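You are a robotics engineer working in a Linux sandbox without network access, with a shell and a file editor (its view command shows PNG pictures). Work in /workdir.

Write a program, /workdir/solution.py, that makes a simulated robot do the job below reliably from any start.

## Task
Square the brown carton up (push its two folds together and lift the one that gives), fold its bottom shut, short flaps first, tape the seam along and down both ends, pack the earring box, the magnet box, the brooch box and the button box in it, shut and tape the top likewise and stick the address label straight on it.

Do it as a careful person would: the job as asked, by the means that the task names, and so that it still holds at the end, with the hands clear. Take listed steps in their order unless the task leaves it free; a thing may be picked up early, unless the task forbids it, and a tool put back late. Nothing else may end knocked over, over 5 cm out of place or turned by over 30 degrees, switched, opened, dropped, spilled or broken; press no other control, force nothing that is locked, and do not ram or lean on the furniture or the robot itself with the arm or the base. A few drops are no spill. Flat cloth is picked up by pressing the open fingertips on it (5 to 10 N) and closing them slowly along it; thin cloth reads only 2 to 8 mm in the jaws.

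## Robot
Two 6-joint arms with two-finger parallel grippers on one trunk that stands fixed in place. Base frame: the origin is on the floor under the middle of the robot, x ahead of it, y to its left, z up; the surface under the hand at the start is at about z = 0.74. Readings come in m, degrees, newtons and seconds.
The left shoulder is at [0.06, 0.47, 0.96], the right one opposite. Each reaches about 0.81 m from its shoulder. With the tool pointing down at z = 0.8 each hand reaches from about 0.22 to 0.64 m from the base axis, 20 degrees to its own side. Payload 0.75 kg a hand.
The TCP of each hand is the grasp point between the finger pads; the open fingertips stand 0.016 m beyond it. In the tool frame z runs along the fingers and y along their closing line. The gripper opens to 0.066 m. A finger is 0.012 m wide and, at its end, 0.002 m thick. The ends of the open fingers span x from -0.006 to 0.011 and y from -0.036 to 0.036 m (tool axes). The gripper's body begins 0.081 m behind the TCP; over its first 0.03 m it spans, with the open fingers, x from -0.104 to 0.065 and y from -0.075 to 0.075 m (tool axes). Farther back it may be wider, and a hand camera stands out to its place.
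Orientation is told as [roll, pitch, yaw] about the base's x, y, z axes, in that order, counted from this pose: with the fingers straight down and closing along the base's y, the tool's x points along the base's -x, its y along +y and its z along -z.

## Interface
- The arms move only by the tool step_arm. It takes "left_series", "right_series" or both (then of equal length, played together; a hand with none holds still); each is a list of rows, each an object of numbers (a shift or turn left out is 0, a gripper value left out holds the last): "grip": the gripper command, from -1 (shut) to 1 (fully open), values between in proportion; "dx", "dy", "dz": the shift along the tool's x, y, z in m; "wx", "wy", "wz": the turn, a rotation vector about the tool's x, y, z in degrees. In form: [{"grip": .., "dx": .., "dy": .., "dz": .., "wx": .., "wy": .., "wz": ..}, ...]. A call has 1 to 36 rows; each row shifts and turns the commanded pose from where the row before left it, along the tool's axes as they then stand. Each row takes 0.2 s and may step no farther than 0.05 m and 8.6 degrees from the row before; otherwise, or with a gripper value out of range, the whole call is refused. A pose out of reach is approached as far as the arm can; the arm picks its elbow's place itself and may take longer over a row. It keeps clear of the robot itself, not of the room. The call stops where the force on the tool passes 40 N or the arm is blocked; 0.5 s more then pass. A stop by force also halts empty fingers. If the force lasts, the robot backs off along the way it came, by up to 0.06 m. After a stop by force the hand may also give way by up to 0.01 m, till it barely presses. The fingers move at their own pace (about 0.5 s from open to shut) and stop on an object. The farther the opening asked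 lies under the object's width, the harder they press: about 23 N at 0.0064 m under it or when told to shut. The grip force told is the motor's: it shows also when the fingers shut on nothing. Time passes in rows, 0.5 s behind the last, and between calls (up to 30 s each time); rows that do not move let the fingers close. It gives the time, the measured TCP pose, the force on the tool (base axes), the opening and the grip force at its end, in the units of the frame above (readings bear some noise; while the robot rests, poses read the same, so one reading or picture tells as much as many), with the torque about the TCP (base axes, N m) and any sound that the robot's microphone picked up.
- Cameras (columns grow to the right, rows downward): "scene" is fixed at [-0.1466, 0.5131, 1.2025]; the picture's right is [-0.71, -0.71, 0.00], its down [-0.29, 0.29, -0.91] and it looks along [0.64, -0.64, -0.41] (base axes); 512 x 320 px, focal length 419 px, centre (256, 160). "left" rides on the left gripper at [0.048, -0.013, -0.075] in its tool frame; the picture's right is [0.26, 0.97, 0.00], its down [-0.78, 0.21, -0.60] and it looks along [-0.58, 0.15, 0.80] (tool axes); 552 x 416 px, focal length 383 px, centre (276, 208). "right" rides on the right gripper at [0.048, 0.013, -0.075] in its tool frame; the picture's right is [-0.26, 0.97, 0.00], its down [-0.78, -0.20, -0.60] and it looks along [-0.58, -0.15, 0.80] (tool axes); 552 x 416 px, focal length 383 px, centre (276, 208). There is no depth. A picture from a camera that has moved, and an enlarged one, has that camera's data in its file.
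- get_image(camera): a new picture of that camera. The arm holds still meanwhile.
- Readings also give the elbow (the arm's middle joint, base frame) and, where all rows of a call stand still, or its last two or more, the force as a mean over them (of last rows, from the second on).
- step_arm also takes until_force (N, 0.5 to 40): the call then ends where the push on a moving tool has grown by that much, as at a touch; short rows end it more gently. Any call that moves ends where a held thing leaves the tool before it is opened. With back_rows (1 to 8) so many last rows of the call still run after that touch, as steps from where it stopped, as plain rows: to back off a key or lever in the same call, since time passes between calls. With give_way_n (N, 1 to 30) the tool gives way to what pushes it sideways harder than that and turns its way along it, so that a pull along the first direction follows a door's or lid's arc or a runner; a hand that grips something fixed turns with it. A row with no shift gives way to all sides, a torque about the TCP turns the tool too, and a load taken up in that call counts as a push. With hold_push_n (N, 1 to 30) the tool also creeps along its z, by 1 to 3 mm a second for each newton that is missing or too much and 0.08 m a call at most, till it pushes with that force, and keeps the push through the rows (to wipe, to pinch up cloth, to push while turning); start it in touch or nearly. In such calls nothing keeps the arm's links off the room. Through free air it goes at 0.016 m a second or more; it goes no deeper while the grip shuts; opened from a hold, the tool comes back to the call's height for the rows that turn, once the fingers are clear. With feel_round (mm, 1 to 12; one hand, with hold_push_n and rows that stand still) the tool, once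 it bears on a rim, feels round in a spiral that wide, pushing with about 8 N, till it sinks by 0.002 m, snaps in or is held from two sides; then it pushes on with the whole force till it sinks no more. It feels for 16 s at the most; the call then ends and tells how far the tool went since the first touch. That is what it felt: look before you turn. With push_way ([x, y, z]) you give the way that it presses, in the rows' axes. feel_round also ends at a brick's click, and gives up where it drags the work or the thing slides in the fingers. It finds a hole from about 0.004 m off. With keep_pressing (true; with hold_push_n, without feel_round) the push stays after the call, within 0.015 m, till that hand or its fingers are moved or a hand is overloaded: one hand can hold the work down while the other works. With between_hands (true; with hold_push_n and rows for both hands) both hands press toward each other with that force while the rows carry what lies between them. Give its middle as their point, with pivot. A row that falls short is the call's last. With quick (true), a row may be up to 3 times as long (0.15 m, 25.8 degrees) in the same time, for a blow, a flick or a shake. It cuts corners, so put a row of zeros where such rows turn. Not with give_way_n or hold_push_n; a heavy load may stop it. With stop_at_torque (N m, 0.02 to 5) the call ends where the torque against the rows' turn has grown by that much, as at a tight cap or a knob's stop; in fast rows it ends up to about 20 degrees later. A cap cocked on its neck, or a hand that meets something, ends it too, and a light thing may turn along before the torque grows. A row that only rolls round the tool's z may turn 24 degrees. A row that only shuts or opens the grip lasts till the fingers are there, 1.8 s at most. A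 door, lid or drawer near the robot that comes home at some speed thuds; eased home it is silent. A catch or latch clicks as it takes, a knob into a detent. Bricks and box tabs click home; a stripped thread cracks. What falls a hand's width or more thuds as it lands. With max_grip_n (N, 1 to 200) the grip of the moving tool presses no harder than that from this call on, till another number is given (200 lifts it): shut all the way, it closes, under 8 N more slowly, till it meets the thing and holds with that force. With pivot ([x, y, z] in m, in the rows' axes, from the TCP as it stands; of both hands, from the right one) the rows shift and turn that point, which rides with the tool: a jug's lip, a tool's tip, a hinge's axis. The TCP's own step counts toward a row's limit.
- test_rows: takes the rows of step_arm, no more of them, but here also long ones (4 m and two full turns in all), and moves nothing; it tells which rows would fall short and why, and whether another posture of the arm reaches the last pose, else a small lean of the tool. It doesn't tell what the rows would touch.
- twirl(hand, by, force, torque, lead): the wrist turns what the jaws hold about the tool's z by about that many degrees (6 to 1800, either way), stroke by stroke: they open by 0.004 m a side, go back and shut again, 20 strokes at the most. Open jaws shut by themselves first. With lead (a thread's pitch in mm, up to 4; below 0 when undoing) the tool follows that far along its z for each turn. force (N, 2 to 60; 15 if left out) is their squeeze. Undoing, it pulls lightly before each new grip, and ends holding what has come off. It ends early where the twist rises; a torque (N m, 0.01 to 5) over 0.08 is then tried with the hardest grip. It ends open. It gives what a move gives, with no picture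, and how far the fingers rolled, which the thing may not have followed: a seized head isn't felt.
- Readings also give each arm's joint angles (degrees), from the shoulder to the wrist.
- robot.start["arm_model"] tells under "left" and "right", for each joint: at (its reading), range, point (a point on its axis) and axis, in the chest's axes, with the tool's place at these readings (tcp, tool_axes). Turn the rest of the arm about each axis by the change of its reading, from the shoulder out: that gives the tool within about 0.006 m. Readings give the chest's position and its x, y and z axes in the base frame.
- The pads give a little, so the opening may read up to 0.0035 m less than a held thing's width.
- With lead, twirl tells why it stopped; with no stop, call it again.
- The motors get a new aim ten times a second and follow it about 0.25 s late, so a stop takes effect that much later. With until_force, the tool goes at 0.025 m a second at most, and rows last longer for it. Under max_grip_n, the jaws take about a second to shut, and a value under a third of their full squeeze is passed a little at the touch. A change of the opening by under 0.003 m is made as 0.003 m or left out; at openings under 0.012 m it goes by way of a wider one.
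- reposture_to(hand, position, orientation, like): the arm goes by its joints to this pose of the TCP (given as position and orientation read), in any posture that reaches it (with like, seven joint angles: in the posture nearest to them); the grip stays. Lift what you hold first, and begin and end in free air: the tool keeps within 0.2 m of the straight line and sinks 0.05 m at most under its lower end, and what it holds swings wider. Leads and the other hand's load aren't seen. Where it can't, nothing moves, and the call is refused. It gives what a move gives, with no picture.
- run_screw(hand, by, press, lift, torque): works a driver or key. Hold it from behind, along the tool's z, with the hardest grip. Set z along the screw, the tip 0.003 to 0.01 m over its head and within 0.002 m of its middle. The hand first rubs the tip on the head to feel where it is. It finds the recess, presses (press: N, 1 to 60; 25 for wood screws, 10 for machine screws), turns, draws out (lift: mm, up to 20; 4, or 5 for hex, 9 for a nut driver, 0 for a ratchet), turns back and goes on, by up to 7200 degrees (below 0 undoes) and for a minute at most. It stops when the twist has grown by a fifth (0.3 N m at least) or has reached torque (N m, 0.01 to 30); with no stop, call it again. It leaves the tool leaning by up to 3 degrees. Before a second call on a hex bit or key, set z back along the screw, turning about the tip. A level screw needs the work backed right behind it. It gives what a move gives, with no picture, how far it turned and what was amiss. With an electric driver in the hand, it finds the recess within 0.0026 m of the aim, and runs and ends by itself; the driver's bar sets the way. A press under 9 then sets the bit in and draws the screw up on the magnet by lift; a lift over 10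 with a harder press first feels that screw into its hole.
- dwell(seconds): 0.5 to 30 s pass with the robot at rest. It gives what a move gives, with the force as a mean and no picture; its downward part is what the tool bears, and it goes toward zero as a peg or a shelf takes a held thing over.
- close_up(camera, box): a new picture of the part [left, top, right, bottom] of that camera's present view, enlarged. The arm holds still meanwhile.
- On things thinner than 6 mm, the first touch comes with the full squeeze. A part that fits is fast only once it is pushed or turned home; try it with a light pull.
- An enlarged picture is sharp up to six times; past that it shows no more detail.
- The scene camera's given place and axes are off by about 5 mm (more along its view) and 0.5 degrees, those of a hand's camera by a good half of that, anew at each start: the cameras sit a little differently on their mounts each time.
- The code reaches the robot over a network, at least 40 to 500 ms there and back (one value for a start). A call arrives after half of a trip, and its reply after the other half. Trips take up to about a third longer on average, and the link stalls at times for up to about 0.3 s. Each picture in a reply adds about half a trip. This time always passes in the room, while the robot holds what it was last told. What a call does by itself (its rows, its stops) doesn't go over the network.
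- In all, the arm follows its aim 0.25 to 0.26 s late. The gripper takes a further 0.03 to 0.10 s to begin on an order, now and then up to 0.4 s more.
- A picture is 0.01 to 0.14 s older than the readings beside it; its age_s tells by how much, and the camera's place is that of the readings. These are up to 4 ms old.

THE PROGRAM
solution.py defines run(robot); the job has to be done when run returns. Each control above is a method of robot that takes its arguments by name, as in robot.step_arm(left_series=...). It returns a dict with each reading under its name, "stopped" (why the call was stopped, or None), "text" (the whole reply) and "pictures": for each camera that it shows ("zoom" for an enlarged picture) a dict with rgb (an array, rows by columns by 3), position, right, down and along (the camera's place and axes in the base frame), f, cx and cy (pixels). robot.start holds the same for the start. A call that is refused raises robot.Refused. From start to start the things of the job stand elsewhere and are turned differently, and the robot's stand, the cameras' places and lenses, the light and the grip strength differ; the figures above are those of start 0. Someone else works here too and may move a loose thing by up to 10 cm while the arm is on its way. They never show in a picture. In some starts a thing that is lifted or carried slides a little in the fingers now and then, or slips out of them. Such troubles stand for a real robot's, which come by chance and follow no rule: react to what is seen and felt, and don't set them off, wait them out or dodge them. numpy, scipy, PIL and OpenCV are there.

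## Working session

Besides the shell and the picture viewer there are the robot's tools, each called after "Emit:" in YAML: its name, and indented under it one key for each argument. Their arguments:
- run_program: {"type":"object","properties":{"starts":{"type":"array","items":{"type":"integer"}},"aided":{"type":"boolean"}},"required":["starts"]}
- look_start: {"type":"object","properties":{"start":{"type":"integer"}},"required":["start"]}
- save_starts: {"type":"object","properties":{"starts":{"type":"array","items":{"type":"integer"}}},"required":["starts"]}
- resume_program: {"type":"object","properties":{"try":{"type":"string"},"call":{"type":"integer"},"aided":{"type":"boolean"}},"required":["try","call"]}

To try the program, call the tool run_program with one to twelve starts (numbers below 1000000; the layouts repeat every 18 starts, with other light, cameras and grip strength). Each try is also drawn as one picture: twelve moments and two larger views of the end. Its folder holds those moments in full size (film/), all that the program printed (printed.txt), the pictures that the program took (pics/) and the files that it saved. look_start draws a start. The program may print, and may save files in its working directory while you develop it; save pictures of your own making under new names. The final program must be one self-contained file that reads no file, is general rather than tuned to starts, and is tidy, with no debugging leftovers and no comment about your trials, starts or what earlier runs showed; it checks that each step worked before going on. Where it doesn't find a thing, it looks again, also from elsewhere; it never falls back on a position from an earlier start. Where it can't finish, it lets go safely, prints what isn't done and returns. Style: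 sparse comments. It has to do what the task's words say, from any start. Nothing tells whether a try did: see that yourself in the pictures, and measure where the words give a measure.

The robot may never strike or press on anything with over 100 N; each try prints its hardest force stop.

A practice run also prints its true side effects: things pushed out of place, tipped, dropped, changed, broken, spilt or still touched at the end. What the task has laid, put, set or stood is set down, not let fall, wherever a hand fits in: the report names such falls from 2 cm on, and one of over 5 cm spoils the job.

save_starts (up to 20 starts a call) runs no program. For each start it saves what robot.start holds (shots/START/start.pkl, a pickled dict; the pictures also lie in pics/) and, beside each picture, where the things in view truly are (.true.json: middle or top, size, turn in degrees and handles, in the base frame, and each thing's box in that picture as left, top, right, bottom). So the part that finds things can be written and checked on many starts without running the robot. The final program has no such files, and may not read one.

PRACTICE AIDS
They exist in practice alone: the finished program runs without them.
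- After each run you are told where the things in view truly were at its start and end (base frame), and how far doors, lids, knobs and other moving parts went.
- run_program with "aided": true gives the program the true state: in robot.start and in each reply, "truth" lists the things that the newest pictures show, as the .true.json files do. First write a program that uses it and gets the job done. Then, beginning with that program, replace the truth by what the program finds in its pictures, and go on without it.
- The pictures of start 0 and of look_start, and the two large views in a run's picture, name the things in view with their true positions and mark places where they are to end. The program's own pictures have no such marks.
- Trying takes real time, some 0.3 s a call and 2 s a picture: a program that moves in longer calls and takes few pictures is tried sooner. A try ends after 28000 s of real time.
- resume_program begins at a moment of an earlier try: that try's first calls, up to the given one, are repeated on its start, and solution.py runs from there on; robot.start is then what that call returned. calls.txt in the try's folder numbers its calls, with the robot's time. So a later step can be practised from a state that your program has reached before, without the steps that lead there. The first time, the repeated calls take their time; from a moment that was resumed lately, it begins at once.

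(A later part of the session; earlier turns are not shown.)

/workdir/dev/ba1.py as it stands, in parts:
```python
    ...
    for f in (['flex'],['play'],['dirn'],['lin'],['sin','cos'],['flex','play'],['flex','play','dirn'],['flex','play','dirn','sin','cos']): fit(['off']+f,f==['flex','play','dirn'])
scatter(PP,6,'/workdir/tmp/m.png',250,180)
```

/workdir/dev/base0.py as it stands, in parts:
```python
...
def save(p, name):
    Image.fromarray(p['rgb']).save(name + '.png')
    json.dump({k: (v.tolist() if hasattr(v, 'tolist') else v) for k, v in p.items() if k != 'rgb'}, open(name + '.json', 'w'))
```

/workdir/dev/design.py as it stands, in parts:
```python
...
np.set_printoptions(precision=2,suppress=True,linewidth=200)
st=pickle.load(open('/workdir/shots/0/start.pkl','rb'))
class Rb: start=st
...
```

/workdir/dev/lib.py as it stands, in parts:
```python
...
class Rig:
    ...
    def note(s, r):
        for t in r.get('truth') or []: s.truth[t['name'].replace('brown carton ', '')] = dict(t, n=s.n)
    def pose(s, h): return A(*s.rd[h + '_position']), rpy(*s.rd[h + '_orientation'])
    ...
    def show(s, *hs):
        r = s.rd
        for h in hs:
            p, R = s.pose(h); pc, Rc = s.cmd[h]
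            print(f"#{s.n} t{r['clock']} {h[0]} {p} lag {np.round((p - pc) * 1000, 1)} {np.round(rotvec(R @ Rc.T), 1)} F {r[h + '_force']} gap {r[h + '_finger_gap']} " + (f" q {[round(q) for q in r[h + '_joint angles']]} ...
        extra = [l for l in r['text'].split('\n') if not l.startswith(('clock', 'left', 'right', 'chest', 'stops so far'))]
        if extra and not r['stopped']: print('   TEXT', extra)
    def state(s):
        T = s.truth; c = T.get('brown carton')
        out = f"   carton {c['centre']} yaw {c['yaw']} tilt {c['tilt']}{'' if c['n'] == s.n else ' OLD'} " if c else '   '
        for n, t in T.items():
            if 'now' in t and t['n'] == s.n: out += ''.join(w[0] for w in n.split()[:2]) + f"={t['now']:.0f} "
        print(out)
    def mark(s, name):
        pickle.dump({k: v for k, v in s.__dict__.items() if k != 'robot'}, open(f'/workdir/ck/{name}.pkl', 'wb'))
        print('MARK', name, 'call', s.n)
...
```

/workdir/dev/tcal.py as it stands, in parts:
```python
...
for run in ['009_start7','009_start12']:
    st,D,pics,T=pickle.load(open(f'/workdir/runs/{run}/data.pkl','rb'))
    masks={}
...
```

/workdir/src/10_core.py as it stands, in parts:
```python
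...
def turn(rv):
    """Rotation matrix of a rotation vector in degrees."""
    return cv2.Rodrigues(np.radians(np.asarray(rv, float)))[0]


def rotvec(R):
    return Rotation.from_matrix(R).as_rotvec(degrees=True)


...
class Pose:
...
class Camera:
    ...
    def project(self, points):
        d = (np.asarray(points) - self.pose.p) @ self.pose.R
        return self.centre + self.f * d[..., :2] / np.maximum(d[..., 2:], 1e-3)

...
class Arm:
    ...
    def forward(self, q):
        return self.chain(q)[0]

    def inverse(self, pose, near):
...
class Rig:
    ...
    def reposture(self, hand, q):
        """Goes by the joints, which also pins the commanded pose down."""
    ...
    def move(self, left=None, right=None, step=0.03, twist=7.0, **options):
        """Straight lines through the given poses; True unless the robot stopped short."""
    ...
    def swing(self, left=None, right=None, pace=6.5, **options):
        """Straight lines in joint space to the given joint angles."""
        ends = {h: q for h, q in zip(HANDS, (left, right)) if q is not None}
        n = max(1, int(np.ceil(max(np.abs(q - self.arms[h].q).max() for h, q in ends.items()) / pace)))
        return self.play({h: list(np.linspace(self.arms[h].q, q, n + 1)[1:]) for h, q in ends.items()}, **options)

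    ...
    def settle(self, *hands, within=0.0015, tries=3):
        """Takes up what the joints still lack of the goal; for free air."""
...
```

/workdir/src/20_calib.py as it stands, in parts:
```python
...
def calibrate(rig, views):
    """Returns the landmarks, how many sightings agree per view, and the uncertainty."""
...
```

```bash
cd /workdir; cat >> src/20_calib.py <<'EOF'


SURVEY = {
    'left': [(-61, -18, 122, 22, 26, -78), (-60, -20, 142, 44, 29, -71), (-29, 29, 57, -16, 93, 16),
             (-27, 39, 61, -40, 102, 28), (-1, 31, 76, -54, 108, 58), (10, 11, 122, -57, 77, 19),
             (-39, -12, 125, -71, 22, -26), (-47, -7, 130, -17, 22, 39), (4, -18, 152, -77, 49, 75)],
    'right': [(24, 25, 75, 39, 87, 20), (-9, 16, 86, 63, 102, 3), (-44, -27, 119, 44, 80, -61),
              (-34, -16, 128, 38, 83, -90), (24, -33, 151, 73, 23, -38), (51, 7, 93, 5, 71, -30),
              (46, 7, 75, -18, 97, -38), (60, 16, 59, -18, 108, 41), (67, -23, 126, -45, 38, 125)]}


def survey(rig):
    """Looks over the table from many postures and calibrates on what is seen."""
    for hand, arm in rig.arms.items():
        rig.reposture(hand, arm.inverse(Pose((0.33, 0.2 * arm.side, 1.07), DOWN), vec(0, 0, 90, 0, 90, 0)))
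    views = []
    for left, right in zip(SURVEY['left'], SURVEY['right']):
        rig.swing(left=vec(*left), right=vec(*right), rest=2)
        views += [rig.look(h) for h in HANDS]
    views.append(rig.look('scene'))
    return views, calibrate(rig, views)
EOF
cat > dev/build.py <<'EOF'
import glob,sys
src=''.join(open(f).read() for f in sorted(glob.glob('/workdir/src/*.py')))
open('/workdir/dev/m.py','w').write(src)
if len(sys.argv)>1: open('/workdir/solution.py','w').write(src)
EOF
cat > dev/h.py <<'EOF'
import sys, os, pickle, json, time, builtins, subprocess
sys.dont_write_bytecode = True
import glob, types
m = types.ModuleType('m'); sys.modules['m'] = m
_src = ''.join(open(f).read() for f in sorted(glob.glob('/workdir/src/*.py')))
import linecache; linecache.cache['m.py'] = (len(_src), None, _src.splitlines(True), 'm.py')
exec(compile(_src, 'm.py', 'exec'), m.__dict__)
from m import *
np.set_printoptions(precision=4, suppress=True, linewidth=200)
INRUN = '/runs/' in os.getcwd()
_log = open('log.txt', 'w') if INRUN else None
def print(*a, **k): builtins.print(*a, **k, file=_log, flush=True)
m.print = print
_call = Rig.call
def call(s, name, **k):
    r = _call(s, name, **k); s.n = getattr(s, 'n', 0) + 1; note(s, r)
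    if r.get('stopped'): print('   STOP', s.n, r['stopped'][:150])
    extra = [l for l in r['text'].split('\n') if not l.startswith(('clock', 'left', 'right', 'chest', 'stops so far', 'taken', 'stopped')) and 'times; it has' not in l]
    if extra: print('   TEXT', s.n, extra)
    return r
Rig.call = call
_look = Rig.look
def look(s, name, box=None):
    v = _look(s, name, box); v.truth = {k: t for k, t in s.truth.items() if t['n'] == s.n}; v.n = s.n
    if INRUN:
        os.makedirs('v', exist_ok=True); pickle.dump(v, open(f'v/{s.n:03d}_{name}.pkl', 'wb'))
    return v
Rig.look = look
def note(s, r):
    if not hasattr(s, 'truth'): s.truth = {}
    for t in r.get('truth') or []: s.truth[t['name'].replace('brown carton ', '')] = dict(t, n=getattr(s, 'n', 0))
def show(s, *hs):
    for h in hs or HANDS:
        a = s.arms[h]; T = a.now
        print(f"#{s.n} {h[0]} {np.round(T.p, 3)} err {np.round((T.p - a.goal.p) * 1000, 1)} {np.round(rotvec(T.R @ a.goal.R.T), 1)} F {np.round(a.force)} gap {a.gap} q {np.round(a.read_q).astype(int)}")
def state(s, tag=''):
    T = s.truth; c = T.get('brown carton')
    out = f"   {tag}#{s.n} carton {c['centre']} yaw {c['yaw']} tilt {c['tilt']}{'' if c['n'] == s.n else ' OLD'} " if c else f'   {tag}'
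    for n, t in sorted(T.items(), key=lambda kv: kv[0].split()[1:] + kv[0].split()[:1]):
        if 'now' in t and t['n'] == s.n: out += ''.join(w[0] for w in n.split()[:2]) + f"={t['now']:.0f} "
    print(out)
def zoom_at(s, p, half):
    c = s.scene; u, v = c.project(p); r = c.f * half / ((p - c.pose.p) @ c.pose.R[:, 2])
    return s.look('scene', [max(0, u - 1.6 * r), max(0, v - r), min(512, u + 1.6 * r), min(320, v + r)])
class Stub: pass
def mark(s, name, **extra):
    rb = s.robot; s.robot = Stub(); s.robot.start = getattr(s, 'start0', None)
    s.extra = dict(getattr(s, 'extra', {}), **extra)
    pickle.dump(s, open(f'/workdir/ck/{name}.pkl', 'wb')); pickle.dump(s, open(f'ck_{name}.pkl', 'wb')); s.robot = rb
    print('MARK', name, 'call', s.n, os.path.basename(os.getcwd()))
def begin(robot, name=None):
    if name:
        s = pickle.load(open(name if '/' in name else f'/workdir/ck/{name}.pkl', 'rb')); s.robot = robot
    else:
        s = Rig(robot); s.n = 0; s.start0 = robot.start; s.extra = {}; note(s, robot.start)
    return s
def fresh():
    st = pickle.load(open('/workdir/shots/0/start.pkl', 'rb')); rb = Stub(); rb.start = st
    return Rig(rb)
def last(k=1): return subprocess.getoutput(f'/workdir/dev/L {k}')
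def views(run=None):
    run = run or last()
    if '/' not in run: run = '/workdir/runs/' + run
    return {int(os.path.basename(f).split('_')[0]): pickle.load(open(f, 'rb')) for f in sorted(glob.glob(run + '/v/*.pkl'))}
def sheet(ims, cols=3, scale=1.0, out='/workdir/tmp/m.png', labels=None):
    from PIL import Image, ImageDraw
    L = []
    for i, a in enumerate(ims):
        lab = labels[i] if labels else ''
        if hasattr(a, 'rgb'): lab = lab or f'{getattr(a, "n", "")} {getattr(a, "name", "")}'; a = a.rgb
        im = Image.fromarray(a).convert('RGB'); im = im.resize((int(im.width * scale), int(im.height * scale)), Image.LANCZOS)
        ImageDraw.Draw(im).text((3, 3), lab, fill=(255, 255, 0)); L.append(im)
    w = max(i.width for i in L); rows = [L[i:i + cols] for i in range(0, len(L), cols)]; hs = [max(i.height for i in r) for r in rows]
    W = Image.new('RGB', (w * min(cols, len(L)), sum(hs)))
    for j, r in enumerate(rows):
        for i, im in enumerate(r): W.paste(im, (i * w, sum(hs[:j])))
    W.save(out)
EOF
cat > dev/sv <<'EOF'
#!/usr/bin/env python3
# sv [-r run] [-c cols] [-s scale] [n ...]   sheet of saved views (default last 6)
import sys; sys.path.insert(0,'/workdir/dev')
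from h import *
a=sys.argv[1:];o={'-r':None,'-c':3,'-s':0.9}
while a and a[0] in o: o[a[0]]=a[1];a=a[2:]
V=views(o['-r']);ks=sorted(V)
sel=ks[int(a[0]):] if a and a[0][0]=='-' else ([int(x) for x in a] or ks[-6:])
print(ks[-30:]);sheet([V[k] for k in sel],int(o['-c']),float(o['-s']))
EOF
chmod +x dev/sv
python3 - <<'EOF'
import sys; sys.path.insert(0,'dev')
from h import *
g=fresh()
P=np.array([[x,y,z] for x in(-.006,.011) for y in(-.036,.036) for z in[.016]]+[[x,y,-.081] for x in(-.04,.03) for y in(-.075,.075)]+[[-.104,y,z] for y in(-.025,.025) for z in(-.081,-.13)]+[[.065,0,-.06]])
for h in HANDS:
    a=g.arms[h];Q=[a.inverse(Pose((0.33, 0.2 * a.side, 1.07), DOWN), vec(0, 0, 90, 0, 90, 0))]+[vec(*q) for q in SURVEY[h]]
    for q0,q1 in zip(Q,Q[1:]):
        W=np.concatenate([a.forward(q)@P for q in np.linspace(q0,q1,20)]);print(h,W.min(0),W.max(0))
EOF
cat > solution.py <<'EOF'
import sys; sys.path.insert(0, '/workdir/dev')
from h import *
def run(robot):
    g = begin(robot)
    V, (pts, cnt, cov) = survey(g)
    z = pts[:, 2]; print(cnt, len(pts), np.median(z[abs(z - .74) < .006]))
    for a in g.arms.values(): print(a.offset, a.mount.p, rotvec(a.mount.R))
    g.swing(**{h: a.inverse(Pose((0.36, 0.2 * a.side, 1.0), DOWN), vec(0, 0, 90, 0, 90, 0)) for h, a in g.arms.items()}); show(g)
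    mark(g, 'cal1', pts=pts)
    g.settle('left', 'right'); show(g)
    for yaw, gap in ((0, .066), (90, .066), (0, 0)):
        g.move(left=Pose((0.36, 0.3, 0.93), rpy(0, 0, yaw - 12)), grip=gap / .033 - 1, rest=3); show(g, 'left'); g.settle('left'); show(g, 'left')
        zoom_at(g, vec(0.36, 0.3, 1.0), 0.1); g.look('left')
        mark(g, f'hand{yaw}_{gap}')
EOF
```

```text
left [0.202  0.0874 1.0282] [0.434  0.275  1.2207]
left [0.1799 0.0874 0.9298] [0.337  0.3287 1.2159]
left [0.1799 0.1091 0.9298] [0.5768 0.3287 1.1632]
left [0.3797 0.0849 0.9259] [0.5768 0.2703 1.1632]
left [0.3797 0.0849 0.9259] [0.6023 0.3967 1.1306]
left [0.323  0.2899 0.8918] [0.6016 0.4996 1.1306]
left [0.2607 0.1138 0.8918] [0.4952 0.4996 1.1631]
left [0.2094 0.1075 0.916 ] [0.4136 0.309  1.1631]
left [0.2094 0.1184 0.8868] [0.3889 0.4513 1.1086]
right [ 0.265  -0.2774  0.966 ] [ 0.5724 -0.1197  1.2   ]
right [ 0.3881 -0.4834  0.966 ] [ 0.5936 -0.1288  1.1972]
right [ 0.2404 -0.6454  1.0451] [ 0.5829 -0.3267  1.2687]
right [ 0.2175 -0.6454  0.9695] [ 0.3843 -0.4558  1.2682]
right [ 0.2175 -0.5998  0.9593] [ 0.4008 -0.2392  1.165 ]
right [ 0.2103 -0.4024  0.9593] [ 0.3913 -0.0398  1.1809]
right [ 0.2315 -0.2791  0.9837] [ 0.4388 -0.0398  1.2143]
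right [ 0.2443 -0.2791  1.0764] [ 0.4388 -0.0405  1.2663]
right [ 0.1908 -0.3069  1.0323] [ 0.4058 -0.0405  1.2768]
```

Emit:
run_program:
  starts: [1]
  aided: true

```text
start 1: the program ran to its end; ended at 77 s after 46 calls; force stops 0; side effects: none; picture: runs/010_start1/film.png
truly, at the start (base frame, m): brown carton middle [0.426, -0.021, 0.742], turned -97.0 degrees; earring box middle [0.309, 0.33, 0.753], turned -161.0 degrees; brown carton inside top [0.384, -0.016, 0.818], turned -97.0 degrees; magnet box middle [0.36, 0.175, 0.755], turned -72.0 degrees; brooch box middle [0.467, 0.209, 0.752], turned 169.0 degrees; button box middle [0.445, 0.319, 0.754], turned 4.0 degrees; address label middle [0.567, 0.21, 0.815], turned -76.0 degrees; brown carton front bottom flap middle [0.34, -0.011, 0.742], turned to 0.0 degrees (shut 90.0, open 0.0); brown carton left bottom flap middle [0.348, 0.018, 0.748], turned to 0.0 degrees (shut 90.0, open 0.0); brown carton back bottom flap middle [0.323, -0.16, 0.751], turned to 0.0 degrees (shut 90.0, open 0.0); brown carton left wall middle [0.43, 0.009, 0.748], turned to 2.0 degrees (shut 90.0, open 0.0); brown carton back wall middle [0.409, -0.17, 0.751], turned to 178.0 degrees (shut 90.0, open 0.0); brown carton left top flap middle [0.511, -0.001, 0.748], turned to 0.0 degrees (shut 90.0, open 0.0); brown carton front top flap middle [0.512, -0.031, 0.742], turned to 0.0 degrees (shut 90.0, open 0.0); brown carton back top flap middle [0.495, -0.18, 0.751], turned to 0.0 degrees (shut 90.0, open 0.0); carton leaflet middle [0.684, -0.096, 0.873], turned -101.0 degrees
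truly, at the end (base frame, m): brown carton middle [0.426, -0.021, 0.742], turned -97.0 degrees; earring box middle [0.309, 0.33, 0.753], turned -161.0 degrees; brown carton inside top [0.384, -0.016, 0.818], turned -97.0 degrees; magnet box middle [0.36, 0.175, 0.755], turned -72.0 degrees; brooch box middle [0.467, 0.209, 0.752], turned 169.0 degrees; button box middle [0.445, 0.319, 0.754], turned 4.0 degrees; address label middle [0.567, 0.21, 0.815], turned -76.0 degrees; brown carton back wall middle [0.409, -0.17, 0.751], turned to 178.0 degrees (shut 90.0, open 0.0); brown carton back bottom flap middle [0.323, -0.16, 0.751], turned to 0.0 degrees (shut 90.0, open 0.0); brown carton back top flap middle [0.495, -0.18, 0.751], turned to 0.0 degrees (shut 90.0, open 0.0); label feeder middle [0.593, 0.217, 0.777], turned -76.0 degrees; brown carton front bottom flap middle [0.34, -0.011, 0.742], turned to 0.0 degrees (shut 90.0, open 0.0); toadstool cap middle [0.51, 0.525, 0.749], turned 90.0 degrees; brown carton left bottom flap middle [0.348, 0.018, 0.748], turned to 0.0 degrees (shut 90.0, open 0.0); brown carton left wall middle [0.43, 0.009, 0.748], turned to 2.0 degrees (shut 90.0, open 0.0); brown carton front top flap middle [0.512, -0.031, 0.742], turned to 0.0 degrees (shut 90.0, open 0.0)
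truly, parts that move: brown carton front bottom flap turns from 90 (shut) to 0 (open) degrees: 0 at the start, 0 to 0 on the way, 0 at the end; brown carton left bottom flap turns from 90 (shut) to 0 (open) degrees: 0 at the start, 0 to 0 on the way, 0 at the end; brown carton back bottom flap turns from 90 (shut) to 0 (open) degrees: 0 at the start, 0 to 0 on the way, 0 at the end; brown carton left wall turns from 90 (shut) to 0 (open) degrees: 2 at the start, 2 to 2 on the way, 2 at the end; brown carton back wall turns from 90 (shut) to 0 (open) degrees: 178 at the start, 178 to 178 on the way, 178 at the end; brown carton left top flap turns from 90 (shut) to 0 (open) degrees: 0 at the start, 0 to 0 on the way, 0 at the end; brown carton front top flap turns from 90 (shut) to 0 (open) degrees: 0 at the start, 0 to 0 on the way, 0 at the end; brown carton back top flap turns from 90 (shut) to 0 (open) degrees: 0 at the start, 0 to 0 on the way, 0 at the end
```

```bash
cd /workdir; cat $(dev/L)/log.txt; tail -5 $(dev/L)/printed.txt; dev/sv -c 2 -s 1.3
```

```text
[258 132 235 191 236  64 133 141 207 183 132 156 235 211 179 250 228 190 125] 413 0.7441280453416786
[-1.741  -0.0142 -0.3921  3.4142 -1.114   1.1757] [-0.0041  0.0004  0.0021] [-0.1601 -0.3116 -0.2046]
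[ 0.8394 -0.0235 -0.1941 -3.5822  1.4191 -1.5638] [ 0.002   0.0006 -0.0014] [-0.1349 -0.2494 -0.2029]
#31 l [0.361 0.199 1.   ] err [ 0.9 -0.5  0. ] [-0.2 -0.2  0.1] F [-9.  7. -4.] gap 0.0659 q [-40   9  90  -3  82 -43]
#31 r [ 0.36  -0.2    1.002] err [0.  0.1 1.8] [ 0.2 -0.4  0.1] F [-8. -8. -4.] gap 0.0659 q [41  9 90  3 79 44]
MARK cal1 call 31 010_start1
#33 l [0.36 0.2  1.  ] err [-0.4 -0.4 -0.1] [ 0.1  0.2 -0.2] F [-2.  2.  1.] gap 0.0659 q [-40   9  90  -3  82 -43]
#33 r [ 0.36  -0.199  1.   ] err [ 0.1  0.7 -0.4] [ 0.1  0.2 -0. ] F [-8. -6. -4.] gap 0.0659 q [41  9 90  4 80 44]
#34 l [0.36  0.298 0.932] err [-0.2 -1.8  1.6] [-0.2  0.1  0.2] F [10. -6.  0.] gap 0.0659 q [-28   2 113  -4  66 -19]
#35 l [0.36 0.3  0.93] err [-0.1  0.5  0.1] [-0.1  0.1 -0.2] F [ 9. -6.  0.] gap 0.0659 q [-28   2 113  -4  66 -18]
MARK hand0_0.066 call 37 010_start1
#38 l [0.361 0.302 0.93 ] err [ 0.6  1.6 -0.3] [-0.  -0.2 -0.3] F [ 9. -4.  2.] gap 0.0659 q [ -28    2  113   -3   66 -108]
#40 l [0.36  0.3   0.929] err [-0.1 -0.1 -1.1] [0.2 0.2 0.2] F [-0. -0. -6.] gap 0.0659 q [ -28    3  113   -3   66 -109]
MARK hand90_0.066 call 42 010_start1
#43 l [0.361 0.298 0.932] err [ 0.6 -1.5  2. ] [-0.1 -0.3 -0.1] F [ 0. -0. -4.] gap 0.0 q [-28   2 113  -3  66 -19]
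#44 l [0.359 0.3   0.931] err [-0.5  0.5  0.6] [0.1 0.  0. ] F [ 9. -6.  0.] gap 0.0 q [-28   2 113  -3  66 -19]
MARK hand0_0 call 46 010_start1
[4, 5, 7, 8, 10, 11, 13, 14, 16, 17, 19, 20, 22, 23, 25, 26, 28, 29, 30, 36, 37, 41, 42, 45, 46]
```

View /workdir/tmp/m.png

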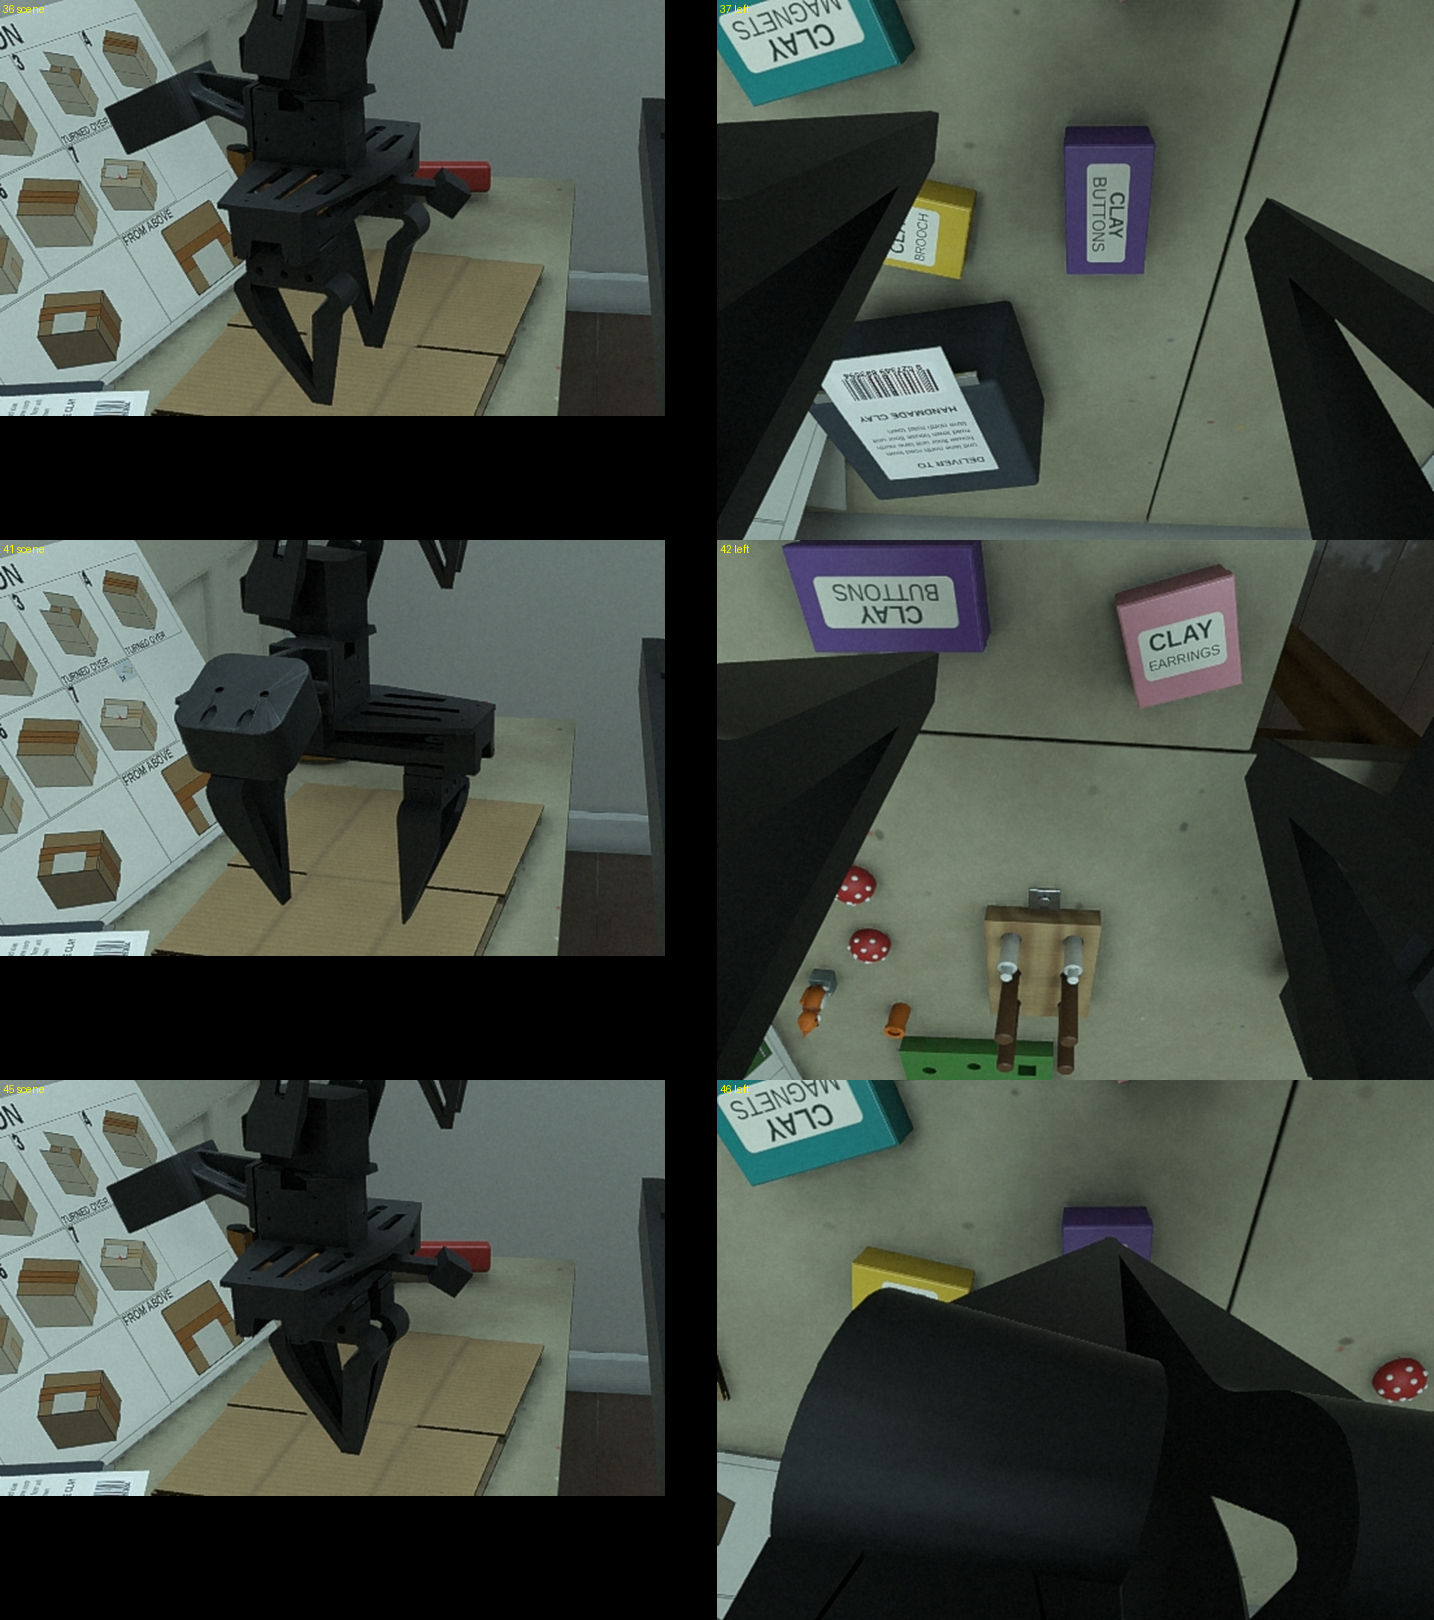

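```bash
cd /workdir; ls src dev ck
```

```text
ck:
a.pkl
cal1.pkl
hand0_0.066.pkl
hand0_0.pkl
hand90_0.066.pkl

dev:
L
__pycache__
ba0.py
ba1.py
base0.py
build.py
design.py
h.py
lib.py
mont.py
ov.py
plot.py
sv
tcal.py

src:
10_core.py
20_calib.py
```

```bash
cd /workdir; cat >> dev/h.py <<'EOF'
def up(v, k):
    w = Stub(); w.rgb = cv2.resize(cv2.convertScaleAbs(v.rgb, alpha=1.25), None, fx=k, fy=k, interpolation=cv2.INTER_CUBIC); w.v = v; w.k = k; w.n = getattr(v, 'n', ''); w.name = getattr(v, 'name', '')
    return w
def line(w, P, col=(255, 0, 0), closed=False):
    P = np.asarray(P)
    if (((P - w.v.pose.p) @ w.v.pose.R[:, 2]) < 0.005).any(): return
    uv = (w.v.project(P) + 0.5) * w.k - 0.5
    cv2.polylines(w.rgb, [np.round(np.clip(uv, -9000, 9000) * 16).astype(np.int32)], closed, col, 1, cv2.LINE_AA, 4)
def cuboid(w, T, lo, hi, col=(255, 0, 0)):
    for z in (lo[2], hi[2]): line(w, T @ np.array([[lo[0], lo[1], z], [hi[0], lo[1], z], [hi[0], hi[1], z], [lo[0], hi[1], z]]), col, True)
    for x in (lo[0], hi[0]):
        for y in (lo[1], hi[1]): line(w, T @ np.array([[x, y, lo[2]], [x, y, hi[2]]]), col)
def tpose(t): return Pose(t['centre'], turn(Z * t['yaw']))
EOF
python3 - <<'EOF'
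import sys; sys.path.insert(0,'dev')
from h import *
V=views(); W=[]
for ck,ns in (('hand0_0.066',(36,37)),('hand90_0.066',(41,42))):
    g=pickle.load(open(f'ck/{ck}.pkl','rb')); T=g.left.now
    for n in ns:
        w=up(V[n],1.5)
        for s in (-1,1):
            y=s*0.033
            line(w,T@np.array([[-.006,y,.016],[.006,y,.016],[.024,y,-.05],[-.034,y,-.05]]),(255,0,0),True)
            line(w,T@np.array([[0,y+s*.002,.016],[0,y+s*.028,-.05],[0,y+s*.028,-.07]]),(0,255,0))
        if w.name=='scene':
            cuboid(w,T,(-.03,-.07,-.092),(.015,.07,-.072),(0,200,255)); cuboid(w,T,(-.104,-.021,-.125),(-.06,.021,-.085),(255,255,0)); cuboid(w,T,(-.025,-.025,-.17),(.025,.025,-.092),(255,0,255))
        for k,t in g.truth.items():
            if k.endswith('box') or 'label' in k: s=vec(*t['size'])/2; cuboid(w,tpose(t),-s,s,(255,128,0))
        W.append(w)
sheet(W,2)
EOF
```

```text
(no output)
```

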